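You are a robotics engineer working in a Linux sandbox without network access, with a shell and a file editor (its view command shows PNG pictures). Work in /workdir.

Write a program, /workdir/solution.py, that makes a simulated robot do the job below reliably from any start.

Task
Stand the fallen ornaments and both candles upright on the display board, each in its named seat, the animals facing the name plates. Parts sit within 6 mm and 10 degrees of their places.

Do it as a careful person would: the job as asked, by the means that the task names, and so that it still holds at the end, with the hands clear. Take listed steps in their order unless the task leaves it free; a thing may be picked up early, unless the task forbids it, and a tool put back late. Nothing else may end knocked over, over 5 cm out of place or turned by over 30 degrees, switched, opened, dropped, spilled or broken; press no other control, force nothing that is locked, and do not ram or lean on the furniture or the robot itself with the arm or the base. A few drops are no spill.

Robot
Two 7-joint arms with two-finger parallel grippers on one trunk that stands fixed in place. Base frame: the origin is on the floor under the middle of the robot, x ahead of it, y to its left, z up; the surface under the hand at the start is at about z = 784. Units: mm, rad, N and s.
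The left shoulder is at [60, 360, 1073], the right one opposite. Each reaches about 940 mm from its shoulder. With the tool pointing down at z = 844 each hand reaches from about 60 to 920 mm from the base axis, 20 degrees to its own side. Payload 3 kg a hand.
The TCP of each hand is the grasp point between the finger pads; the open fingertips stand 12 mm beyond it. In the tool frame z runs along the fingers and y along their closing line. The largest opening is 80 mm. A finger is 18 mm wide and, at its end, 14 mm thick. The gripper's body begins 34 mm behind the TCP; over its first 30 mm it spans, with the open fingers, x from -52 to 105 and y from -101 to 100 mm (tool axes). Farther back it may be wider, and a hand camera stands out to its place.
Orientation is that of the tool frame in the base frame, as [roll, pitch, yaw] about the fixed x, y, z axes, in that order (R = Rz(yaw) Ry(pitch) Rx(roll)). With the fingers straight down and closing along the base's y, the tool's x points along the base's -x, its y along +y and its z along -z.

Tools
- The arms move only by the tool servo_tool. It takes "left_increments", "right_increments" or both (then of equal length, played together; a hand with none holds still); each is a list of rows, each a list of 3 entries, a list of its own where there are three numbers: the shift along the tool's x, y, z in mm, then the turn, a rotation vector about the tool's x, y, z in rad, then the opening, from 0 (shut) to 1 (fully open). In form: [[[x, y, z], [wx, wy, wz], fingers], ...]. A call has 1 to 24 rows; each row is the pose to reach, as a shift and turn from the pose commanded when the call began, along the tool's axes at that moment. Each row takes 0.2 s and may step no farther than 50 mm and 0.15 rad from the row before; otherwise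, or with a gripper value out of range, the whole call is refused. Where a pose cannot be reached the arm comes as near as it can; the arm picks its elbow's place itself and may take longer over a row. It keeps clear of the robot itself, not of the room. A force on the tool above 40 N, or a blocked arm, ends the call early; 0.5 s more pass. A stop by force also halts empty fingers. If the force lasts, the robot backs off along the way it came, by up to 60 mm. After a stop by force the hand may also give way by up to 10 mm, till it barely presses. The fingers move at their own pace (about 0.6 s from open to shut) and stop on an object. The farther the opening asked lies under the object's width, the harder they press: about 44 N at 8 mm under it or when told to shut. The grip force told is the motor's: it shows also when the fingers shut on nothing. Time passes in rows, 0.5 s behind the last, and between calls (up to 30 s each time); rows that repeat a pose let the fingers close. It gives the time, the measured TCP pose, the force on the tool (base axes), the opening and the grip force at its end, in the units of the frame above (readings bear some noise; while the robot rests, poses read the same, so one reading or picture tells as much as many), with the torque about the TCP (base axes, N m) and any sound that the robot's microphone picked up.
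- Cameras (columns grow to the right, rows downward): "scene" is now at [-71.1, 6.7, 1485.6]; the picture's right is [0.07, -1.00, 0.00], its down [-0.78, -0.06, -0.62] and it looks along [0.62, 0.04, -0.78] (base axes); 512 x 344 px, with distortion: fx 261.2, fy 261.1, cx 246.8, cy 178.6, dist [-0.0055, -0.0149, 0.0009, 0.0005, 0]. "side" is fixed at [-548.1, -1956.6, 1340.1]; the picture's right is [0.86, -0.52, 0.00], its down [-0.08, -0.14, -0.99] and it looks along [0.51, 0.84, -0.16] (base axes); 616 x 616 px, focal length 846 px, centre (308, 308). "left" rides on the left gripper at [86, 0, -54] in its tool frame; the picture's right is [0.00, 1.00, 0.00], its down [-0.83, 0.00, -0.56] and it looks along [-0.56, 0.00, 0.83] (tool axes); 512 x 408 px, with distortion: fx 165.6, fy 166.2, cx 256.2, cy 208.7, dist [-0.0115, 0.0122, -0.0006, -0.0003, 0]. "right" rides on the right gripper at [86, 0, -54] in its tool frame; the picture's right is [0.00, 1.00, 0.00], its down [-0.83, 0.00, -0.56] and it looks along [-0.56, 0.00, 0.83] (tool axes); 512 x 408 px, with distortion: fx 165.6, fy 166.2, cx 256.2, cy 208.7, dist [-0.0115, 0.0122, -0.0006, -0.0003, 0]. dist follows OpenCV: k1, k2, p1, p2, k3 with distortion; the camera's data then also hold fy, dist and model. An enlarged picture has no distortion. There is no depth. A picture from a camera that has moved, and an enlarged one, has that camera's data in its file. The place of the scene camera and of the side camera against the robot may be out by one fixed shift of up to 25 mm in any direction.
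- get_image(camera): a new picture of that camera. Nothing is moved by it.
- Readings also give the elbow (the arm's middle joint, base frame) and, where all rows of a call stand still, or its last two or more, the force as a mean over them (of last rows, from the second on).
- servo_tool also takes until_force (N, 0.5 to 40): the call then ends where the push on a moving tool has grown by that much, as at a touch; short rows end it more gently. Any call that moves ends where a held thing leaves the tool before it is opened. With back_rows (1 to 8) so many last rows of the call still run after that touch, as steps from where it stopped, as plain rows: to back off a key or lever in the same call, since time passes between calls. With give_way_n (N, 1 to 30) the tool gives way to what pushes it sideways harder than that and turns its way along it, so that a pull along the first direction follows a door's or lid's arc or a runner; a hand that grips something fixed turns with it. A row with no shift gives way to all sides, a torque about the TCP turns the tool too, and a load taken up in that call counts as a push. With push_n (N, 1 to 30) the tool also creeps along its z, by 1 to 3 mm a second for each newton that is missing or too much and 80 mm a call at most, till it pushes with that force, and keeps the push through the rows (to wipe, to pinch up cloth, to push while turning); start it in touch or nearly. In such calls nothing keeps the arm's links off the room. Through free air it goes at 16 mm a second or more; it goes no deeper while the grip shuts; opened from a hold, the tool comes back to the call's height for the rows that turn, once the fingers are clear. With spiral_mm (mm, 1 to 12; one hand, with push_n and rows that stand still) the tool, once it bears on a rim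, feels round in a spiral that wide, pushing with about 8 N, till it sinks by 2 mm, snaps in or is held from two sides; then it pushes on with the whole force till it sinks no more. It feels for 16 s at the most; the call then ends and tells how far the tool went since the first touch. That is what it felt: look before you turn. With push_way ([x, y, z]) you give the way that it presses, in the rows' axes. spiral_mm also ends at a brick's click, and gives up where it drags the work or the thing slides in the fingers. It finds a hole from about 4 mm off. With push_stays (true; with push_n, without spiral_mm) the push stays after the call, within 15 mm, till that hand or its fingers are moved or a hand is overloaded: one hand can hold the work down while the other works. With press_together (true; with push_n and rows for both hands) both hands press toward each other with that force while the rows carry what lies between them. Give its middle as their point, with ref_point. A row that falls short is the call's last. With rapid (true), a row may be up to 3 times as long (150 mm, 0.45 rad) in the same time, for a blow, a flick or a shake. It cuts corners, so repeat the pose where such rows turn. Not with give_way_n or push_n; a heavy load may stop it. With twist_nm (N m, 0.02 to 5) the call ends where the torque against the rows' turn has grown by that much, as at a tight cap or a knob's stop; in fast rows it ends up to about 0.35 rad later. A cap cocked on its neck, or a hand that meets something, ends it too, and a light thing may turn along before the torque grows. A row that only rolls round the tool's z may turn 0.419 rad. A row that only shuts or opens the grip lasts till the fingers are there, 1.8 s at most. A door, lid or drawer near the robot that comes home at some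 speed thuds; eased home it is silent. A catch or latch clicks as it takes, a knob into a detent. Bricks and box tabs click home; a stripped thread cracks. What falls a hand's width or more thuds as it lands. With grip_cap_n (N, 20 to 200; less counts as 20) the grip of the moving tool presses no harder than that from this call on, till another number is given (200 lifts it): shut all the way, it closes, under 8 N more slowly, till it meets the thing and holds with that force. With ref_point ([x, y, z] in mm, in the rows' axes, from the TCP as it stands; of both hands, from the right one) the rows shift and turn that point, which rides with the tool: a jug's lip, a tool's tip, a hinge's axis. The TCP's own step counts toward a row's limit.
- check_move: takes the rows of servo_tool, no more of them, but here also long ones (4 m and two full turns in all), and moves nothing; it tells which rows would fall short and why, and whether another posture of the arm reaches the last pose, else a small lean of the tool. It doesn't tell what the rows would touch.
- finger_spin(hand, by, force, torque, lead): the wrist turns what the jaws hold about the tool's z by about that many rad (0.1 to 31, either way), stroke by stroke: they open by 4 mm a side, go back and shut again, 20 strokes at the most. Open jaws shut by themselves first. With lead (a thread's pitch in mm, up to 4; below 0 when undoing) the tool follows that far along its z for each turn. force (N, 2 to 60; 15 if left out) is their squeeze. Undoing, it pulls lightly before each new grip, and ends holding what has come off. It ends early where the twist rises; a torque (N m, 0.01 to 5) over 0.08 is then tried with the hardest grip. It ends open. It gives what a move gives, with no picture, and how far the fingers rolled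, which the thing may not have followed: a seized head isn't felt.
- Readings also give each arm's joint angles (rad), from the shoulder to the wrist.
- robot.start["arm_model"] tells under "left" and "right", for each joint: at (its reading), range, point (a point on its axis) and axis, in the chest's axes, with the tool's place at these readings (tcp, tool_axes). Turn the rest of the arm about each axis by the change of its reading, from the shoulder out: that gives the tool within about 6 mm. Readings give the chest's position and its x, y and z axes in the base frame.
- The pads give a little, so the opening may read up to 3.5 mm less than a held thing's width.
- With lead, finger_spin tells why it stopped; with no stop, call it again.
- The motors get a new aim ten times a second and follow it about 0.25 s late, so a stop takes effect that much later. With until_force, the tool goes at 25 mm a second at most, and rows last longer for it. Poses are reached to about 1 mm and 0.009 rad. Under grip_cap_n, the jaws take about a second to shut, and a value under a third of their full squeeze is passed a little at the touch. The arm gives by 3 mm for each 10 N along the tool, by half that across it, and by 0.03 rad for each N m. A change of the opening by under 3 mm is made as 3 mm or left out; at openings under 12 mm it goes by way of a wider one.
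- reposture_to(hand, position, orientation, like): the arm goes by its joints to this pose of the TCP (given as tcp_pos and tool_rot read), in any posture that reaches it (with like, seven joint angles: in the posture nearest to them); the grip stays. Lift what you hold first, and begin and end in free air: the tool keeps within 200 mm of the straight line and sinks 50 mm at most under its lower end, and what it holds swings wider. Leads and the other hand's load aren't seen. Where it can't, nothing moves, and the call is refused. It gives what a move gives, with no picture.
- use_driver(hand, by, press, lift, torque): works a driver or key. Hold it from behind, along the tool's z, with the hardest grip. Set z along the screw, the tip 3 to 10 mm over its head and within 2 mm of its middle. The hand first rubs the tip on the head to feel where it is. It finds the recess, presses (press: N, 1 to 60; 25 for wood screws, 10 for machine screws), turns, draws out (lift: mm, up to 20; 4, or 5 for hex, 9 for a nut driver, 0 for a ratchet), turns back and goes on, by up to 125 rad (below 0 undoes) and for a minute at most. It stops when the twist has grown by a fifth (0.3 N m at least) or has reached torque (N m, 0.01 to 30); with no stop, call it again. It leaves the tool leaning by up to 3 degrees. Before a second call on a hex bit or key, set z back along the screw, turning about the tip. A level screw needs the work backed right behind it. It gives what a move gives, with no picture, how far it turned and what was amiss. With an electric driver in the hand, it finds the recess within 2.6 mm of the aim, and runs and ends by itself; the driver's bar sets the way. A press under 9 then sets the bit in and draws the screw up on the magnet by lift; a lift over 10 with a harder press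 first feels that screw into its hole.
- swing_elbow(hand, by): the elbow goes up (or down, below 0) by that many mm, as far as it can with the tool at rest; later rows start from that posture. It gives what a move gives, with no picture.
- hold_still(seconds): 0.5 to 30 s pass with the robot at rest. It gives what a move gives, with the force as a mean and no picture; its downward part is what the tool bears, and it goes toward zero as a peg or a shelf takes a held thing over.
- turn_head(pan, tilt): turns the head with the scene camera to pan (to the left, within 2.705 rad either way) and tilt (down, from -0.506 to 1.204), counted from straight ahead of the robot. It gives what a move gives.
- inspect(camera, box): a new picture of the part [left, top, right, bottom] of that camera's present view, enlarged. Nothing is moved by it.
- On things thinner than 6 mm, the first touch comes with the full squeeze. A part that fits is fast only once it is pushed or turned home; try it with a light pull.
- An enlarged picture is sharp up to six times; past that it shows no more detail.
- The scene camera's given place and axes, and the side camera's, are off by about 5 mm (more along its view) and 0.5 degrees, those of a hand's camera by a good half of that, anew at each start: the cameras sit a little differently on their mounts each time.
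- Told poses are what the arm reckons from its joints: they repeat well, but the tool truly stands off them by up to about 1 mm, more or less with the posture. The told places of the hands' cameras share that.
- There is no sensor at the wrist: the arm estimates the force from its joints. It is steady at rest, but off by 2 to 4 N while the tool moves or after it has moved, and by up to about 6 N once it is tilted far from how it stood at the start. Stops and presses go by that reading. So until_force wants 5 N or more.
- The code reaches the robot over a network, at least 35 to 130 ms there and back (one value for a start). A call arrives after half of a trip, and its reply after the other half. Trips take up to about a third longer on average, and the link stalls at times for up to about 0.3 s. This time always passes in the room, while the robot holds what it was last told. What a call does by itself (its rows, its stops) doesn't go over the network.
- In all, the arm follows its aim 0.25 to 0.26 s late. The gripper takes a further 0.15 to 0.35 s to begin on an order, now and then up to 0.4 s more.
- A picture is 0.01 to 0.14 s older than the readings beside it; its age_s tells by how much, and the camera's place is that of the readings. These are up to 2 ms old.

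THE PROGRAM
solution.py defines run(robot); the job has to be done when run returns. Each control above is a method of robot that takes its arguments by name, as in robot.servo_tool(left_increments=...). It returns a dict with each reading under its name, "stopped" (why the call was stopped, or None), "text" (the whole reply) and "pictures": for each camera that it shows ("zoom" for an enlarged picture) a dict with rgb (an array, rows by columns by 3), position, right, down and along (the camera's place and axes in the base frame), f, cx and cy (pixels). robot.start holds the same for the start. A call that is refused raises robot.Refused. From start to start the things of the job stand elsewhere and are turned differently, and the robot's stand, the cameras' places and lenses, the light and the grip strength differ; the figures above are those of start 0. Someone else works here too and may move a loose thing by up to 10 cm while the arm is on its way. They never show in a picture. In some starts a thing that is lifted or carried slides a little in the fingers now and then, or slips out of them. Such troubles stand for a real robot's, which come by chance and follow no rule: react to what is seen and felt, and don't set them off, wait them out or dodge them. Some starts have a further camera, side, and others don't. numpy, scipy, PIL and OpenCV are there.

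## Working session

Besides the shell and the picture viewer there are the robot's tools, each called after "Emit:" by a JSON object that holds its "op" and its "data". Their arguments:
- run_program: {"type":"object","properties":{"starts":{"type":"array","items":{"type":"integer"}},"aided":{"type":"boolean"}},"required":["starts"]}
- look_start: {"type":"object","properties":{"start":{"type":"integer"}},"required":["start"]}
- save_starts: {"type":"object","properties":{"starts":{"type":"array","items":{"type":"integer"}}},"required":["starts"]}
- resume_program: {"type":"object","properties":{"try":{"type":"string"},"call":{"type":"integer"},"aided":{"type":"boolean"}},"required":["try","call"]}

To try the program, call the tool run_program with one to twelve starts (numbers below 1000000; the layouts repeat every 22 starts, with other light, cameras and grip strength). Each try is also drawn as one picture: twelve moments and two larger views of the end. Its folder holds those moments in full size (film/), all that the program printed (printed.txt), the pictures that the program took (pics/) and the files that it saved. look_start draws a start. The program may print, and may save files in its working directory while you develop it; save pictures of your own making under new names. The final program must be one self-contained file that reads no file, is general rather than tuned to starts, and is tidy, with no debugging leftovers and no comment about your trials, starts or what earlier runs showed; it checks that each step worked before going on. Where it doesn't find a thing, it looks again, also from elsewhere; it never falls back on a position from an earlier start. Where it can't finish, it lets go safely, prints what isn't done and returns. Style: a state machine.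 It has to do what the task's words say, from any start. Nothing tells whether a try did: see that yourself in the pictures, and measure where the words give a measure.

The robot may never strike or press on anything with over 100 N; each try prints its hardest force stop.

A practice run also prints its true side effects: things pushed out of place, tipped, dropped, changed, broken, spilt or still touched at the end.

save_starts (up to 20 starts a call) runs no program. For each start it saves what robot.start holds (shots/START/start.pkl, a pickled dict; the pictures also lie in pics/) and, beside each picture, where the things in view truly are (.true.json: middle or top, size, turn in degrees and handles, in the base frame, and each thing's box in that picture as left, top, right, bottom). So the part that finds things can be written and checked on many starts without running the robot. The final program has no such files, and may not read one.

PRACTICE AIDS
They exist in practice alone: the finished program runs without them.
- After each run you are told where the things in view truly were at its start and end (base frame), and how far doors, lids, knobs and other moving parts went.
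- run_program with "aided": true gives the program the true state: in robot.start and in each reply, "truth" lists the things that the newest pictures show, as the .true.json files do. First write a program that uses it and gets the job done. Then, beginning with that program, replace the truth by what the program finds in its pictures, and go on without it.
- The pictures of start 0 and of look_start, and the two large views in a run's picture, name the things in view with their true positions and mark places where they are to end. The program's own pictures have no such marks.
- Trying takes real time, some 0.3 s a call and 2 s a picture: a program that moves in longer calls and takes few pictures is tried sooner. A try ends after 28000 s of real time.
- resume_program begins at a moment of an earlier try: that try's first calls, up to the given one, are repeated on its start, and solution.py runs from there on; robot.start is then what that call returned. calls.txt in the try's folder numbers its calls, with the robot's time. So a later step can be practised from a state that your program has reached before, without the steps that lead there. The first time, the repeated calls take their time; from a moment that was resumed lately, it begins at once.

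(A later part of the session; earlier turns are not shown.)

```bash
cd /workdir && cat src/35_shapes.py src/36_room.py
```

```text
# ------------------------------------------------------- the things of the job

ONE, PAIR, ROUND, SQUARE = range(4)
ALL_ROUND, HALF_ROUND = range(0, 360, 10), range(0, 181, 10)
SIDEWAYS = [side + lean for side in (0, 180) for lean in range(-50, 51, 10)]
DEPTHS = ((12.5, 0.0), (9.0, 1.5), (5.5, 6.0))      # how far the fingertips pass the grip's point, and the cost
SIDE_RESTS = ((0, 0), (88, 0), (-88, 0), (113, -4), (-113, -4), (180, -6), (0, 40))


class Grasp:
    """A tool pose in a thing's own frame, with the width that the fingers meet there and what using it costs.

    A rough one may turn the thing, and only does to slide it a little.
    """

    def __init__(self, tool, width, cost=0.0, rough=False):
        self.tool, self.width, self.cost, self.rough = tool, width, cost, rough
        self.opening = min(OPENING, 2 * math.ceil((width + 9) / 2))
        self.lean = math.acos(np.clip(-tool[2, 2], -1, 1)) / DEG

    def headroom(self):
        """How far the hand stays above the ground when the thing stands upright."""
        balls = move_balls(self.tool, np.vstack([Gripper.at(self.opening).points, WRIST_BALLS]))
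        return (balls[:, 2] - balls[:, 3]).min()


class Shape:
    """A thing's form. Each part is the hull of some spheres (x, y, z, radius) and has one colour.

    The origin is the middle of the footprint, z is up and x is where an animal looks. Rests are the
    (roll, pitch) at which it can lie; the sign is the colour that it is spotted by. A grip is a point,
    a closing line, the angles about that line to come from, and a cost. A disc (z, radius, up or down)
    is a pale round face. A crease is an edge that shows within the outline: its two ends, the faces
    that meet there and what kind of edge it is.
    """

    def __init__(self, parts, sign, rests, grips, rough_grips=(), folds=1, foliage=(), discs=(), creases=()):
        self.sign, self.folds, self.leafy = sign, folds, bool(foliage)
        self.grips = [(*grip, False) for grip in grips] + [(*grip, True) for grip in rough_grips]
        self.rests = [turn(Y, pitch) @ turn(X, roll) for roll, pitch in rests]
        self.discs, self.creases = discs, creases
        self.foliage = np.array(foliage, float).reshape(-1, 4)
        self.parts, balls = [], [self.foliage]
        for colour, kind, spheres in parts:
            spheres = np.array(spheres, float)
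            if kind in (ONE, PAIR):
                for side in (1, -1)[:1 + kind]:
                    self.parts.append((colour, spheres * (1, side, 1, 1)))
                    balls += [self.strung(a, b) for a, b in itertools.combinations_with_replacement(self.parts[-1][1], 2)]
            else:
                self.parts.append((colour, np.vstack([self.ring(sphere, kind, 32 if kind == ROUND else 4) for sphere in spheres])))
                balls.append(self.packed(spheres[0], spheres[-1], kind))
        self.spheres = np.vstack([spheres for _, spheres in self.parts])
        self.balls = np.unique(np.vstack(balls).round(2), axis=0)
        low, high = (self.spheres[:, :3] - self.spheres[:, 3:]).min(0), (self.spheres[:, :3] + self.spheres[:, 3:]).max(0)
        self.centre, self.radius, self.height = (low + high) / 2, np.linalg.norm(high - low) / 2, high[2]
        self.least_width = (high - low).min()
        marked = np.vstack([self.foliage] + [spheres for colour, spheres in self.parts if colour == sign])
        self.sign_centre = np.average(marked[:, :3], 0, marked[:, 3] ** 2)

    @staticmethod
    def strung(a, b):
        return np.linspace(a, b, 1 + math.ceil(np.linalg.norm((a - b)[:3]) / max(5, 0.8 * min(a[3], b[3]))))

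    @staticmethod
    def ring(sphere, kind, count):
        angles = (np.arange(count) / count + 1 / 8) * 2 * math.pi
        around = np.column_stack([np.cos(angles), np.sin(angles)])
        if kind == SQUARE:
            around /= np.abs(around).max(1, keepdims=True)
        return np.hstack([around * sphere[0], np.tile(sphere[2:], (count, 1))])

    def packed(self, bottom, top, kind, radius=7.0):
        """Balls that line the walls of a round or square part."""
        bottom, top = [np.array([x + r - radius, 0, z + end * (r - radius), radius])
                       for (x, _, z, r), end in ((bottom, -1), (top, 1))]
        if top[2] < bottom[2]:
            return np.zeros((0, 4))
        layers = np.linspace(bottom, top, 2 + int((top[2] - bottom[2]) / 12))
        return np.vstack([self.ring(layer, kind, 8 if top[0] < 13 else 16) for layer in layers])

    def silhouettes(self, local, count):
        """Each part's silhouette for an eye that sees the thing at this pose: corners and supporting lines."""
        angles = np.arange(count) * 2 * math.pi / count
        ways = np.column_stack([np.cos(angles), np.sin(angles)])
        centres, radii = apply(local, self.spheres[:, :3]), self.spheres[:, 3:]
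        along, depth = centres[:, :2] @ ways.T, np.maximum(centres[:, 2:], radii + 1)
        reach = (along * depth + radii * np.sqrt(along ** 2 + depth ** 2 - radii ** 2)) / (depth ** 2 - radii ** 2)
        ends = np.cumsum([0] + [len(spheres) for _, spheres in self.parts])
        outermost = np.array([first + reach[first:end].argmax(0) for first, end in zip(ends, ends[1:])])
        lines = reach[outermost, np.arange(count)]
        normals = unit(np.dstack([np.broadcast_to(ways, lines.shape + (2,)), -lines]))
        return centres[outermost] + normals * radii[outermost], lines, ways

    def outline(self, frame, eye, spacing=1.5):
        """Points on the outline as seen from the eye, their outward normals and what each belongs to."""
        sight = looking(eye, apply(frame, self.centre))
        corners, lines, ways = self.silhouettes(inverse(sight) @ frame, 48)
        sides = (np.roll(corners, -1, 1) - corners).reshape(-1, 3)
        normals = np.cross(sides, unit(corners.reshape(-1, 3)))
        lengths = np.linalg.norm(normals, axis=1)
        ends = np.cumsum(lengths)
        stations = np.arange(spacing / 2, ends[-1], spacing)
        side = np.searchsorted(ends, stations)
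        points = corners.reshape(-1, 3)[side] + sides[side] * (1 - (ends[side] - stations) / lengths[side])[:, None]
        part = side // len(ways)
        outside = (((points[:, :2] / points[:, 2:]) @ ways.T)[:, None] - lines).max(2) * points[:, 2:]
        outside[np.arange(len(points)), part] = 1
        free = outside.min(1) > 0.05
        colours = np.array([colour for colour, _ in self.parts])
        pieces = [(apply(sight, points[free]), unit(normals[side[free]]) @ sight[:3, :3].T, colours[part[free]])]
        for rim in self.disc_rims(frame, eye):
            across = unit(np.cross(np.roll(rim, -1, 0) - np.roll(rim, 1, 0), rim - eye))
            near = (rim - rim.mean(0)) @ unit(eye - rim.mean(0)) > -2
            pieces.append((rim[near], across[near], np.full(near.sum(), "pale")))
        for ends, faces, kind in self.creases:
            (first, last), faces = apply(frame, ends), faces @ frame[:3, :3].T
            if (faces @ unit(eye - (first + last) / 2)).min() > 0.15:
                line = np.linspace(first, last, int(np.linalg.norm(last - first) / spacing))
                pieces.append((line, unit(np.cross(last - first, line - eye)), np.full(len(line), kind)))
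        return [np.concatenate(column) for column in zip(*pieces)]

    def disc_rims(self, frame, eye):
        """The rims of the discs that face the eye."""
        own = apply(inverse(frame), eye)
        return [apply(frame, self.ring((radius, 0, z, 0), ROUND, 48)[:, :3])
                for z, radius, facing in self.discs if unit(own - Z * z)[2] * facing > 0.2]

    def landmarks(self, frame):
        """A few points spread over the thing."""
        return apply(frame, self.spheres[::1 + len(self.spheres) // 16, :3])

    def lowest(self, frame):
        """Height of the lowest point, foliage aside."""
        return float((apply(frame, self.spheres[:, :3])[:, 2] - self.spheres[:, 3]).min())

    def resting(self, rotation, place):
        """The pose with this rotation that has its centre over a place on the ground."""
        frame = pose(rotation, np.asarray(place, float) - rotation @ self.centre)
        return shifted(frame, Z * (place[2] - self.lowest(frame)))

    def variants(self, frame):
        """All poses that cannot be told from this one."""
        count = 1 if self.leafy else self.folds
        if self.discs and abs(frame[2, 2]) < 0.7:
            frame = tool_pose(frame[:3, 3], frame[:3, 2], Z)
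        return np.array([frame @ pose(turn(Z, 360 * k / count)) for k in range(count)])

    def grasps(self):
        """All ways to grip along the grips that keep the hand clear of the thing."""
        found = []
        for point, closing, angles, cost, rough in self.grips:
            across = unit(np.cross(closing, np.cross(-Z if abs(closing[2]) < 0.7 else Y, closing)))
            for angle, flip, (depth, toll) in itertools.product(angles, (1, -1), DEPTHS):
                tool = backed(tool_pose(point, turn(closing, angle) @ across, closing * flip), FINGERTIP - depth)
                balls = move_balls(inverse(tool), self.balls)
                outside = np.maximum(np.abs(balls[:, [0, 2]] - (0, PAD_MIDDLE)) - 9, 0)
                bulge = balls[:, 3] ** 2 - (outside ** 2).sum(1)
                sides, bulge = balls[bulge > 0, 1], np.sqrt(bulge[bulge > 0])
                if not len(sides):
                    continue
                low, high = (sides - bulge).min(), (sides + bulge).max()
                grasp = Grasp(tool @ pose(None, Y * (low + high) / 2), high - low, cost + toll, rough)
                balls[:, 1] -= (low + high) / 2
                swept = np.vstack([balls + (0, 0, back, 0) for back in (0, 8, 16, 28)])
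                slack = (Gripper.at(grasp.opening).boxes.distance(swept[:, :3]) - swept[:, 3]).min()
                pinched = (Gripper.at(grasp.width + 1).boxes.distance(balls[:, :3]) - balls[:, 3]).min()
                if slack > 1.5 and pinched > -0.5 and abs(low + high) < 10:
                    grasp.cost += max(0, 4 - slack) / 3
                    found.append(grasp)
        return found


def animal_grips(waist, height, hip, shoulder, feet):
    """Across the flanks, from back to belly between the legs, or from back to feet. Places are along the body."""
    grips = [((waist, 0, height), Y, ALL_ROUND, 0)]
    grips += [((x, 0, height - 2), Y, range(-40, 41, 10), abs(x - waist) / 40)
              for x in (hip, (hip + waist) / 2, (waist + shoulder) / 2, shoulder)]
    for roll in range(-30, 31, 10):
        closing = turn(X, roll) @ Z
        grips += [((waist - back, 0, height), closing, SIDEWAYS, abs(roll) / 100 + back / 20) for back in (0, 3)]
        grips += [((x, 0, height) - 9 * closing, closing, SIDEWAYS, 0.5 + abs(roll) / 50) for x in feet if abs(roll) < 30]
    return grips


def head_grips(x, z):
    """By the head of an animal that lies on its side."""
    return [((x, 0, z), turn(Y, pitch) @ Z, ALL_ROUND[::2], 0) for pitch in (-40, -20, 0, 20, 40)]


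def pot_grips():
    """From each of the four sides, under the leaves; the higher, the nearer to the centre of weight."""
    return [(turn(Z, yaw) @ (-19.5, 0, z), turn(Z, yaw) @ Y, range(-60, -121, -10), (64 - z) / 8)
            for yaw in range(0, 360, 90) for z in (34, 44, 54, 64)]


def pot_creases():
    """The corners of the walls, and both borders of the light band round the top."""
    side = [([(26.9, 26.9, 8), (34.9, 34.9, 74)], [X, Y], "corner"),
            ([(36.2, -32, 79.5), (36.2, 32, 79.5)], [X, Z], "band"), ([(32.7, 29, 81), (32.7, -29, 81)], [Z], "band")]
    return [(ends @ turn(Z, yaw), faces @ turn(Z, yaw), kind) for yaw in range(0, 360, 90) for ends, faces, kind in side]


SHAPES = {
    "lion": Shape([
        ("ochre", ONE, [(-19.2, 0, 36.7, 11.4), (19.1, 0, 36.8, 13.4)]),
        ("brown", ONE, [(31.3, 0, 44.8, 16.1)]),
        ("ochre", ONE, [(43.2, 0, 45.8, 9.6), (53.3, 0, 41.9, 5.1)]),
        ("ochre", PAIR, [(-21.1, 8.5, 29.6, 6.1), (-21.2, 8.6, 4.2, 4.2)]),
        ("ochre", PAIR, [(21.2, 8.6, 29.4, 6.0), (21.2, 8.6, 4.2, 4.2)]),
        ("ochre", ONE, [(-30.6, 0, 41.5, 1.6), (-41.6, 0, 20.9, 2.4)])],
        "ochre", SIDE_RESTS, animal_grips(0, 37, -18, 23, (-19,)), head_grips(31, 45)),
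    "panda": Shape([
        ("white", ONE, [(-15.0, 0, 33.5, 16.6), (6.9, 0, 34.6, 17.1)]),
        ("black", ONE, [(17.7, 0, 35.0, 16.9)]),
        ("white", ONE, [(38.9, 0, 40.0, 13.6), (50.7, 0, 36.4, 6.7)]),
        ("black", PAIR, [(36.0, 10.7, 52.0, 3.9)]),
        ("black", PAIR, [(-19.0, 10.2, 24.1, 7.5), (-19.2, 10.1, 5.3, 5.3)]),
        ("black", PAIR, [(19.0, 10.0, 25.8, 7.6), (19.1, 10.1, 5.4, 5.4)]),
        ("black", ONE, [(-11.6, 0, 26.7, 9.8), (12.4, 0, 27.2, 9.7)])],
        "black", SIDE_RESTS, animal_grips(0, 34, -17, 19, (-17, 17)), head_grips(39, 40)),
    "rhino": Shape([
        ("slate", ONE, [(-18.0, 0, 36.1, 16.4), (18.9, 0, 36.6, 17.8)]),
        ("slate", ONE, [(31.2, 0, 36.1, 13.1), (55.2, 0, 27.4, 7.3)]),
        ("slate", ONE, [(57.5, 0, 33.6, 3.4), (63.2, 0, 48.0, 0.8)]),
        ("slate", PAIR, [(36.3, 6.8, 49.6, 1.8)]),
        ("slate", PAIR, [(-19.8, 10.8, 27.5, 8.6), (-20.0, 11.2, 6.0, 6.0)]),
        ("slate", PAIR, [(20.3, 10.7, 28.9, 8.6), (20.1, 11.2, 6.0, 6.0)]),
        ("slate", ONE, [(-33.3, 0, 41.2, 2.3), (-38.0, 0, 26.4, 1.5)])],
        "slate", SIDE_RESTS, animal_grips(0, 36, -18, 20, (-18, 18)), head_grips(44, 32)),
    "tiger": Shape([
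        ("orange", ONE, [(-22.3, 0, 40.3, 12.9), (21.1, 0, 35.5, 13.4)]),
        ("orange", PAIR, [(27.4, 4.1, 49.6, 8.2), (31.2, 8.3, 39.9, 8.6)]),
        ("orange", ONE, [(31.4, 0, 35.1, 13.2), (50.7, 0, 42.9, 9.2)]),
        ("orange", ONE, [(59.5, 0, 41.7, 13.5), (69.2, 0, 38.1, 9.7), (59.4, 7.5, 35.3, 6.8), (59.4, -7.5, 35.3, 6.8)]),
        ("orange", PAIR, [(55.3, 12.5, 55.9, 3.0), (57.0, 7.7, 50.1, 4.4)]),
        ("orange", ONE, [(28.5, 9.4, 32.1, 6.8), (33.4, 10.1, 5.2, 3.3)]),
        ("orange", ONE, [(34.1, 10.1, 3.8, 3.8), (38.5, 10.1, 2.9, 3.0)]),
        ("orange", ONE, [(28.8, -9.8, 31.4, 6.8), (25.8, -10.3, 7.1, 3.5)]),
        ("orange", ONE, [(27.2, -10.3, 3.9, 3.7), (31.5, -10.2, 3.1, 3.0)]),
        ("orange", ONE, [(-21.5, 7.2, 39.2, 8.4), (-13.6, 9.4, 22.1, 5.6)]),
        ("orange", ONE, [(-17.9, 9.7, 18.2, 3.5), (-15.4, 9.7, 6.0, 3.1)]),
        ("orange", ONE, [(-14.3, 9.8, 3.4, 3.3), (-9.5, 9.9, 2.9, 2.9)]),
        ("orange", ONE, [(-21.3, -7.1, 38.4, 9.5), (-22.2, -10.7, 24.6, 5.9)]),
        ("orange", ONE, [(-25.1, -10.5, 23.1, 5.5), (-39.4, -10.7, 15.2, 3.3)]),
        ("orange", ONE, [(-40.5, -10.8, 14.5, 3.3), (-37.5, -10.7, 3.3, 3.1)]),
        ("orange", ONE, [(-37.0, -10.6, 3.3, 3.3), (-32.6, -10.6, 3.0, 2.9)]),
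        ("orange", ONE, [(-32.0, 0, 45.3, 3.5), (-41.8, 0.3, 38.6, 2.3)]),
        ("orange", ONE, [(-41.9, 0.5, 36.0, 2.3), (-48.3, 2.3, 17.3, 2.0)]),
        ("orange", ONE, [(-49.8, 2.3, 15.7, 2.1), (-59.8, 2.5, 13.6, 1.9)])],
        "orange", SIDE_RESTS, animal_grips(7, 38, -20, 30, (31,)), head_grips(62, 41)),
    "candle": Shape(
        [("gold", ROUND, [(21.5, 0, 2.5, 2.5), (24.7, 0, 61.2, 0.5)])],
        "gold", ((0, 0), (-88, 0), (180, 0)),
        [((0, 0, z), X, HALF_ROUND, abs(z - 33) / 40) for z in (31, 40, 47)] + [((0, 0, 31), Z, (0,), 1.0)],
        [((0, 0, 31), turn(Y, skew) @ X, range(50, 131, 20), abs(skew) / 15) for skew in (-30, -15, 15, 30)]
        + [((0, 0, 31), turn(axis, skew) @ Z, (0,), abs(skew) / 15) for axis in (X, Y) for skew in (-10, 10)],
        folds=12, discs=((0, 15.3, -1), (61.7, 23.4, 1))),
    "spray": Shape([
        ("green", SQUARE, [(15.9, 0, 1.5, 1.5), (16.1, 0, 28.0, 1.5)]),
        ("white", SQUARE, [(16.1, 0, 30.0, 1.5), (16.1, 0, 79.2, 1.5)]),
        ("grey", ROUND, [(10.9, 0, 82.0, 1.2), (10.1, 0, 105.8, 2.0)])],
        "green", ((0, 0), (90, 0)),
        [((0, 0, z), X, HALF_ROUND, abs(z - 46) / 60) for z in (46, 60, 73)], folds=4),
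    "flowers": Shape(
        [("white", SQUARE, [(24.0, 0, 3.0, 3.0), (33.2, 0, 78.0, 3.0)])],
        "leaf", ((0, 0), (0, 84)), pot_grips(), folds=4, creases=pot_creases(),
        foliage=[(-49, -10, 95, 14), (-2, -36, 98, 18), (10, 0, 114, 33), (-86, -4, 131, 36), (-41, 16, 135, 51),
                 (-34, 64, 138, 29), (-86, -56, 142, 24), (-142, -36, 150, 20), (-34, -88, 154, 27), (-30, -4, 162, 63),
                 (-96, 12, 168, 48), (-2, -36, 182, 50), (-90, -72, 194, 36), (-106, -136, 198, 27), (-58, -100, 210, 42),
                 (-58, 48, 210, 40), (-16, -114, 222, 42), (-22, 0, 226, 74), (-86, -160, 234, 23), (-134, -144, 240, 36),
                 (-46, -12, 238, 58), (18, -60, 242, 39), (18, 84, 262, 23), (-76, -128, 270, 30), (2, -44, 270, 56),
                 (10, -120, 274, 21), (-18, -32, 282, 49), (26, -76, 298, 40), (34, 62, 302, 32), (18, 0, 294, 44)]),
}


# ---------------------------------------------- the board and the room round it
# Places are in the board's frame: origin in the middle of its top, x away from the name plates.

TABLE_HEIGHT = 784.0
BOARD_HALF = np.array([65.0, 340.0])
BOARD_THICKNESS = 17.0
POCKET_DEPTH, FELT_DEPTH = 6.0, 3.2
PLATE_X, PLATE_Z, PLATE_HALF = -51.8, 1.0, np.array([9.5, 34.6])
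SEAT_X = 11.1
TABLE_TOP = (((-340, -380), (417, 385)), ((-340, 0), (-20, 520)))
FURNITURE = (
    ((-333, -369, -800), (417, 1200, -BOARD_THICKNESS)),                      # table
    ((*-BOARD_HALF, -BOARD_THICKNESS), (*BOARD_HALF, 0)),                     # board
    ((412, -1500, -800), (700, 1500, 1500)),                                  # wall
    ((-28, 377, -20), (417, 513, 1500)),                                      # pillar
    ((-90, 505, -20), (417, 1200, 1500)),                                     # other people's things
    ((200, -1500, -800), (417, -495, -40)),                                   # dresser
    ((355, -1500, -40), (417, -495, 1500)),                                   # mirror
    ((220, -1500, 140), (417, -510, 1500)))                                   # curtain
BEHIND_BOARD = ((70, -480, -20), (417, 385, 205))
FRESHENER = Shape.strung(np.array([0, 0, 20, 46]), np.array([0, 0, 185, 46]))
ROBOT_STAND = ((-400, -500, 0), (170, 500, 742))                              # in the base frame


class Seat:
    def __init__(self, name, y, length, width):
        self.name, self.centre, self.half = name, np.array([SEAT_X, y, 0.0]), np.array([length, width]) / 2
        self.round = name == "candle"

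    def poses(self, board):
        """The ways in which its thing may stand in it; an animal has one, facing the name plate."""
        folds = SHAPES[self.name].folds
        return np.array([board @ pose(turn(Z, 180 + 360 * k / folds), self.centre - Z * POCKET_DEPTH) for k in range(folds)])


SEATS = [Seat("spray", 291.1, 38.9, 38.9), Seat("panda", 207.7, 54.9, 36.4), Seat("rhino", 124.3, 57.9, 39.4),
         Seat("candle", 40.8, 53.4, 53.4), Seat("candle", -42.7, 53.4, 53.4), Seat("lion", -124.2, 57.4, 31.4),
         Seat("tiger", -201.8, 88.4, 33.4), Seat("flowers", -297.6, 59.9, 59.9)]

# The pot comes last, because its flowers overhang the seats beside it.
ORDER = ("panda", "rhino", "lion", "spray", "candle", "candle", "tiger", "flowers")
```

```bash
cd /workdir && cat src/40_hand.py src/50_camera.py
```

```text
# -------------------------------------------------------------------- motion

TRAVEL_MARGIN = 22.0
FREE_GAP = 18.0
TOUCH_N, PULL_N, FIRM_N, GRIP_N = 7.0, 15.0, 14.0, 40.0


class Hand:
    """One arm with its gripper: readings, planned travel and guarded straight moves."""

    def __init__(self, cell, name):
        start = cell.robot.start
        self.cell, self.name = cell, name
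        self.arm = Arm(start["arm_model"][name], pose(np.array(start["chest axes"]).T, start["chest position"]))
        self.fingers = min(1.0, start[name + "_width"] / OPENING)
        self.load = self.grasp = None
        self.travelled, self.shunned = 0.0, np.zeros((0, 7))
        self.random = np.random.default_rng(0)
        joints, costs = self.arm.postures(hanging((310, math.copysign(420, self.arm.shoulder[1]), 1080))[None])
        self.home = joints[0, costs[0].argmin()]

    def reading(self, key):
        return self.cell.readings[f"{self.name}_{key}"]

    @property
    def tool(self):
        return pose(Rotation.from_euler("xyz", self.reading("tool_rot")).as_matrix(), self.reading("tcp_pos"))

    @property
    def joints(self):
        return np.array(self.reading("joint angles"))

    @property
    def width(self):
        return self.reading("width")

    @property
    def other(self):
        return self.cell.hands[HANDS[1 - HANDS.index(self.name)]]

    @property
    def load_pose(self):
        return self.tool @ inverse(self.grasp.tool)

    @property
    def lost_load(self):
        return self.load is not None and self.width < 0.5 * self.load.shape.least_width

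    def load_balls(self):
        """The balls of the held thing in the tool frame."""
        return move_balls(inverse(self.grasp.tool), self.load.shape.balls) if self.load else None

    def solid(self, joints=None, opening=None, gripper=True):
        """Boxes and balls of this arm, as an obstacle to the other one."""
        tools, links = self.arm.outline((self.joints if joints is None else joints)[None])
        balls = [links[0], self.arm.column, move_balls(tools[0], WRIST_BALLS)]
        if not gripper:
            return [], balls
        if self.load:
            balls.append(move_balls(tools[0], self.load_balls()))
        return Gripper.at(self.width if opening is None else opening).boxes.moved(tools[0]), balls

    def gap(self, joints, obstacles, opening, load=None):
        """Clearance of the whole arm and of a load (balls in the tool frame) at each posture."""
        tools, links = self.arm.outline(joints)
        gap = np.minimum(obstacles.hand_gap(tools, opening), obstacles.ball_gap(links))
        gap = np.minimum(gap, ball_gaps(move_balls(tools, Gripper.at(opening).points[::3]), self.arm.column))
        if load is not None:
            load = move_balls(tools, load)
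            own = [ball_gaps(one[None], np.vstack([arm[:-4], self.arm.column]))[0] for one, arm in zip(load, links)]
            gap = np.minimum(gap, np.minimum(obstacles.ball_gap(load), own))
        return gap

    def way_free(self, a, b, obstacles, margin):
        joints = np.linspace(a, b, int(np.abs(b - a).max() / 0.045) + 2)
        load = self.load_balls()
        return all(self.gap(part, obstacles, self.width, load).min() >= margin
                   for part in (joints[2::5], joints) if len(part))

    def detours(self, start, goal, count, spread):
        """Postures that put the tool above or beside its straight way."""
        mix = np.clip(self.random.uniform(-0.2, 1.2, (count, 1)), 0, 1)
        joints = start + (goal - start) * mix + self.random.normal(0, spread, (count, 7))
        tools = self.arm.outline(np.vstack([start, goal, joints]))[0]
        offsets = self.random.uniform((-200, -120, 0), (80, 120, 300), (count, 3)) * self.random.random((count, 1)) ** 0.7
        tools[2:, :3, 3] = tools[0, :3, 3] + (tools[1, :3, 3] - tools[0, :3, 3]) * mix + offsets
        joints, found = self.arm.refine(tools[2:], joints, 12, False)
        return joints[found]

    def find_way(self, goal, obstacles):
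        """Postures to pass on a clear way to the goal: a lazily checked road map."""
        start, load = self.joints, self.load_balls()
        ends = self.gap(np.array([start, goal]), obstacles, self.width, load)
        margin = min(TRAVEL_MARGIN, ends.min() - 0.25 * abs(ends.min()) - 1)
        if self.way_free(start, goal, obstacles, margin):
            return [goal]
        for count, spread in ((50, 0.05), (120, 0.25), (240, 0.6)):
            nodes = np.vstack([start, goal, self.detours(start, goal, count, spread)])
            gaps = self.gap(nodes, obstacles, self.width, load)
            usable = (gaps > margin + 3) | (np.arange(len(nodes)) < 2)
            nodes, toll = nodes[usable], np.maximum(0, 50 - gaps[usable]) / 100
            height = self.arm.outline(nodes)[0][:, 2, 3]
            toll += (height - height.min()) / (250 if self.load else 1000)
            length = cdist(*[nodes * (1.5, 1.5, 1, 1.2, 0.7, 0.7, 0.4)] * 2) + 0.2 + (toll[:, None] + toll[None]) / 2
            checked = set()
            for _ in range(3 * count):
                total, before = dijkstra(length, indices=0, return_predecessors=True)
                if not np.isfinite(total[1]):
                    break
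                way = [1]
                while way[0] != 0:
                    way.insert(0, before[way[0]])
                for a, b in zip(way, way[1:]):
                    if (a, b) not in checked and not self.way_free(nodes[a], nodes[b], obstacles, margin):
                        length[a, b] = length[b, a] = 0
                        break
                    checked.add((a, b))
                else:
                    return list(nodes[way[1:]])
        raise Trouble(f"no clear way for the {self.name} hand")

    def hop(self, a, b, tool=None):
        """Goes from posture to posture, in pieces so short that the tool stays near the straight line of each."""
        tools = self.arm.outline(np.linspace(a, b, 11))[0]
        places, target = tools[:, :3, 3], tools[-1] if tool is None else tool
        astray = np.linalg.norm(places - np.linspace(places[0], places[-1], 11), axis=1).max()
        if astray < 130 and places[:, 2].min() > places[[0, -1], 2].min() - 30:
            try:
                self.check(self.cell.call("reposture_to", hand=self.name, position=target[:3, 3].tolist(), like=b.tolist(),
                                          orientation=Rotation.from_matrix(target[:3, :3]).as_euler("xyz").tolist()))
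                if departs(self.tool, target, 8, 5):
                    raise Trouble(f"the {self.name} hand did not arrive")
                return
            except Refusal:
                if np.abs(b - a).max() < 0.3:
                    self.line(target)
                    return
        self.hop(a, (a + b) / 2)
        self.hop((a + b) / 2, b, tool)

    def travel(self, goal, tool=None):
        """Goes through free air to a posture. One that it fails to reach is shunned from then on."""
        self.withdraw()
        self.travelled = self.cell.readings["time_s"]
        try:
            way = [self.joints] + self.find_way(goal, self.cell.obstacles(self))
            for a, b in zip(way, way[1:]):
                self.hop(a, b, tool if b is way[-1] else None)
        except Trouble:
            self.shunned = np.vstack([self.shunned, goal])
            raise

    def park(self):
        if np.abs(self.joints - self.home).max() > 0.15:
            self.travel(self.home)

    def check(self, reply):
        if self.lost_load:
            raise Trouble(f"the {self.load.name} slipped out of the {self.name} hand")
        if reply["stopped"]:
            raise Trouble(reply["stopped"])

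    def line(self, target, step=25.0, touch=None):
        """Moves straight to the target. With touch (N) it ends at a touch, and then returns True."""
        options = {"until_force": touch} if touch else {}
        for _ in range(4):
            change = inverse(self.tool) @ target
            shift, spin = change[:3, 3], rotvec(change[:3, :3])
            count = max(1, math.ceil(max(np.linalg.norm(shift) / step, np.linalg.norm(spin) / 0.1)))
            rows = [[(shift * k / count).tolist(), (spin * k / count).tolist(), self.fingers]
                    for k in range(1, min(count, 24) + 1)]
            reply = self.cell.call("servo_tool", **{self.name + "_increments": rows}, **options)
            if touch and "as much as was asked" in (reply["stopped"] or ""):
                self.check({"stopped": None})
                return True
            self.check(reply)
            if not departs(self.tool, target, 3, 2):
                break
        if departs(self.tool, target, 6, 3):
            raise Trouble(f"the {self.name} hand fell short")
        return False

    def feel(self, target, step=4.0):
        """Moves toward the target until a touch that recurs at once. Returns how far it is from the target."""
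        for attempt in range(5):
            before = self.tool
            if not self.line(target, step, TOUCH_N) or (attempt and difference(before, self.tool)[0] < 2):
                break
        return difference(self.tool, target)[0]

    def withdraw(self):
        """Leaves a tight place by the straight ways that have the most room."""
        obstacles, load = self.cell.obstacles(self), self.load_balls()
        for _ in range(4):
            if self.gap(self.joints[None], obstacles, self.width, load)[0] > FREE_GAP:
                return
            tool, options = self.tool, []
            back, inward = -tool[:3, 2], unit((self.arm.shoulder - tool[:3, 3]) * (1, 0.3, 0))
            ways = [Z, Z + 0.4 * inward, Z + inward]
            if load is None or back[2] > 0.3:
                ways += [back, back + Z, 3 * back + Z, back + inward]
            for way, toll in zip(unit(ways), (0, 0.1, 0.2, 0.05, 0.1, 0.1, 0.2)):
                tools = np.array([shifted(tool, way * distance) for distance in (3, 8, 15, 24, 35, 50)])
                path = self.arm.follow(self.joints, tools)
                if path is not None:
                    options.append((np.exp(-self.gap(path, obstacles, self.width, load) / 8).sum() + toll, tools[-1]))
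            if not options:
                return
            self.line(min(options, key=lambda one: one[0])[1], 6, PULL_N)

    def settle(self, target):
        """Moves straight to the target and takes out the error that remains."""
        for _ in range(3):
            if departs(self.tool, target, 0.35, 0.25):
                self.line(target)

    def open(self, opening):
        self.fingers = float(np.clip(opening / OPENING, 0, 1))
        for _ in range(3):
            if abs(self.width - self.fingers * OPENING) > 2:
                self.cell.call("servo_tool", **{self.name + "_increments": [[[0, 0, 0], [0, 0, 0], self.fingers]]})

    def shut(self):
        self.fingers = 0.0
        for _ in range(3):
            self.cell.call("servo_tool", grip_cap_n=GRIP_N, **{self.name + "_increments": [[[0, 0, 0], [0, 0, 0], 0.0]]})
            if self.reading("gripper_force") > FIRM_N:
                break
        return self.width


# ------------------------------------------------------------------- cameras

# A tone is (brightness against the picture's median, redness, blueness), all logarithmic: mean and spread.
TABLE_TONE = np.array([0, 0.01, -0.11])
COLOURS = {
    "ochre": ((-0.3, 0.27, -0.75), (0.5, 0.08, 0.18)), "brown": ((-0.9, 0.43, -0.45), (0.4, 0.09, 0.13)),
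    "gold": ((-0.1, 0.25, -0.68), (0.6, 0.12, 0.22)), "orange": ((-0.1, 0.76, -0.85), (0.5, 0.17, 0.2)),
    "green": ((-0.3, -0.42, -0.23), (0.45, 0.09, 0.09)), "slate": ((-0.35, -0.09, 0.05), (0.4, 0.045, 0.05)),
    "black": ((-1.3, -0.02, -0.02), (0.3, 0.07, 0.07)), "white": ((0.4, -0.04, -0.01), (0.45, 0.035, 0.04)),
    "grey": ((-0.4, -0.05, -0.01), (0.4, 0.035, 0.04)), "leaf": ((-0.7, -0.35, -0.6), (0.6, 0.2, 0.3)),
    "pale": ((0.5, 0.01, -0.1), (0.4, 0.06, 0.12))}
OUTWARD_MIXES = {"gold": (0, -1, 2), "pale": (0, 1, -2), "band": (-1, 0, 0)}
SURROUNDINGS = (
    ((0, 0.01, -0.1), (0.45, 0.035, 0.045)),      # table and tray
    ((-0.2, 0.22, -0.18), (0.4, 0.08, 0.07)),     # wood
    ((-0.4, -0.2, -0.12), (0.4, 0.06, 0.05)),     # felt
    ((0.5, 0.08, -0.32), (0.4, 0.05, 0.08)),      # name plates
    ((0, 0, -0.2), (1.5, 0.8, 0.8)))              # anything else


def camera_frame(picture):
    axes = np.array([picture["right"], picture["down"], picture["along"]]).T
    return pose(Rotation.from_matrix(axes).as_matrix(), picture["position"])


class View:
    """An undistorted picture, with the parts of the robot that stood in its way."""

    def __init__(self, camera, picture, boxes, balls):
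        self.camera, self.boxes, self.balls = camera, Boxes(boxes), balls
        self.told = camera_frame(picture)
        self.focal, self.middle = picture["f"], np.array([picture["cx"], picture["cy"]]) - 0.5
        self.size = np.array(picture["rgb"].shape[1::-1])
        red, green, blue = np.log(cv2.GaussianBlur(picture["rgb"].astype(np.float32), (0, 0), 0.8) + 10).transpose(2, 0, 1)
        self.tones = np.dstack([(red + green + blue) / 3, red - green, blue - green])
        self.tints = {}

    def tint(self, colour):
        """The chance that each pixel shows this colour and not the surroundings."""
        def likelihood(mean, spread):
            return np.exp(-0.5 * (((tones - mean) / spread) ** 2).sum(2)) / np.prod(spread)

        if colour not in self.tints:
            tones = cv2.resize(self.tones, None, fx=0.5, fy=0.5, interpolation=cv2.INTER_AREA) - self.camera.cast
            tones[..., 0] -= np.median(tones[..., 0])
            tones = np.maximum(tones, (-1.4, -0.7, -0.9))
            own = likelihood(*COLOURS[colour])
            chance = own / (own + sum(likelihood(*other) for other in SURROUNDINGS))
            self.tints[colour] = cv2.resize(chance.astype(np.float32), tuple(self.size))
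        return self.tints[colour]

    @property
    def frame(self):
        return self.told @ self.camera.error

    @property
    def eye(self):
        return self.frame[:3, 3]

    @property
    def distance(self):
        """About how far off the table is in the middle of the picture."""
        return (self.eye[2] - TABLE_HEIGHT - 20) / max(-self.frame[2, 2], 0.4)

    def pixels(self, points):
        seen = apply(inverse(self.frame), points.reshape(-1, 3))
        pixels = seen[:, :2] / np.maximum(seen[:, 2:], 1e-3) * self.focal + self.middle
        return pixels.reshape(points.shape[:-1] + (2,))

    def inside(self, points):
        pixels = self.pixels(points)
        return ((pixels > 1) & (pixels < self.size - 2)).all(-1)

    def sample(self, image, points):
        """The image's values at a grid of points (rows, columns, 3)."""
        pixels = np.clip(self.pixels(points), -9, 9999).astype(np.float32)
        return cv2.remap(image, pixels[..., 0], pixels[..., 1], cv2.INTER_LINEAR, borderMode=cv2.BORDER_REPLICATE)

    def sees(self, points, screens=()):
        """Which points are in the picture and hidden neither by the robot nor by the given balls."""
        flat, eye = points.reshape(-1, 3), self.eye
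        hidden = screened(eye, flat, np.vstack([self.balls, *screens])) | self.boxes.cut(eye, flat, 1.5)
        return (self.inside(flat) & ~hidden).reshape(points.shape[:-1])

    def edges(self, points, normals, reach, mixes):
        """How far along each normal the nearest clear edge lies, and how clear it is (0 to 1).

        Only a rise of a point's mix of the tones counts; where the mix is all zero, any change does.
        """
        pixel = np.linalg.norm(points - self.eye, axis=1).mean() / self.focal
        step = max(0.2, pixel / 2)
        count = math.ceil(reach / step) + 4
        offsets = np.arange(-count, count + 1) * step
        rays = points[:, None] + normals[:, None] * offsets[:, None]
        slopes = ndimage.gaussian_filter1d(self.sample(self.tones, rays), 2, axis=1, order=1) * 5
        strength = np.where(mixes.any(1)[:, None], np.maximum(np.einsum("nsk,nk->ns", slopes, mixes), 0),
                            np.linalg.norm(slopes * (1, 2.5, 2), axis=2))
        best = (strength * np.exp(-0.5 * (offsets / reach) ** 2))[:, 4:-4].argmax(1) + 4
        before, peak, after = (strength[np.arange(len(points)), best + k] for k in (-1, 0, 1))
        found = offsets[best] + step * np.clip(0.5 * (before - after) / np.minimum(before - 2 * peak + after, -1e-9), -1, 1)
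        usable = self.inside(rays[:, [0, -1]]).all(1) & (np.abs(found) < reach)
        return found, np.minimum(peak / 0.15, 1) * usable


class Camera:
    """The head's camera or a hand's, with the error of its mount as far as that is known."""

    def __init__(self, cell, name):
        self.cell, self.name, self.hand = cell, name, cell.hands.get(name)
        self.error, self.cast = np.eye(4), np.zeros(3)
        self.adopt(cell.robot.start["pictures"][name])

    def adopt(self, picture):
        self.mount = inverse(self.hand.tool) @ camera_frame(picture) if self.hand else camera_frame(picture)
        self.focal, self.middle = picture["f"], np.array([picture["cx"], picture["cy"]])
        self.size = np.array(picture["rgb"].shape[1::-1])

    @property
    def frame(self):
        return (self.hand.tool @ self.mount if self.hand else self.mount) @ self.error

    def look(self, balls=None):
        """An enlarged picture of the given balls, or the whole picture."""
        low, high = np.zeros(2), self.size
        if balls is not None:
            balls = move_balls(inverse(self.frame), np.array(balls, float).reshape(-1, 4))
            rim = (balls[:, None, :3] + balls[:, None, 3:] * np.vstack([np.eye(3), -np.eye(3)])).reshape(-1, 3)
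            pixels = np.clip(rim[:, :2] / np.maximum(rim[:, 2:], 5) * self.focal + self.middle, 0, self.size)
            half = self.size * max(1 / 12, (np.ptp(pixels, axis=0) / self.size).max() / 2)
            middle = np.clip((pixels.min(0) + pixels.max(0)) / 2, half, self.size - half)
            low, high = middle - half, middle + half
        reply = self.cell.call("inspect", camera=self.name, box=[int(round(edge)) for edge in (*low, *high)])
        boxes, balls = [], []
        for hand in self.cell.hands.values():
            gripper = Gripper.at(hand.width)
            boxes += (gripper.in_view if hand is self.hand else gripper.boxes).moved(hand.tool)
            balls += hand.solid(gripper=False)[1]
        return View(self, reply["pictures"]["zoom"], boxes, np.vstack(balls))


def sensitivity(frame, points, normals):
    """How far each point moves along its normal for a small twist in the given frame."""
    normals = normals @ frame[:3, :3]
    return np.hstack([normals, np.cross(apply(inverse(frame), points), normals)])


def robust(offsets, clearness, reach, worth):
    """Weights for the edges of one picture, which together count as so many independent ones."""
    weights = clearness / (1 + (offsets / (0.35 * reach)) ** 2)
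    return np.sqrt(weights * min(1.0, worth / max(weights.sum(), 1e-9)))
```

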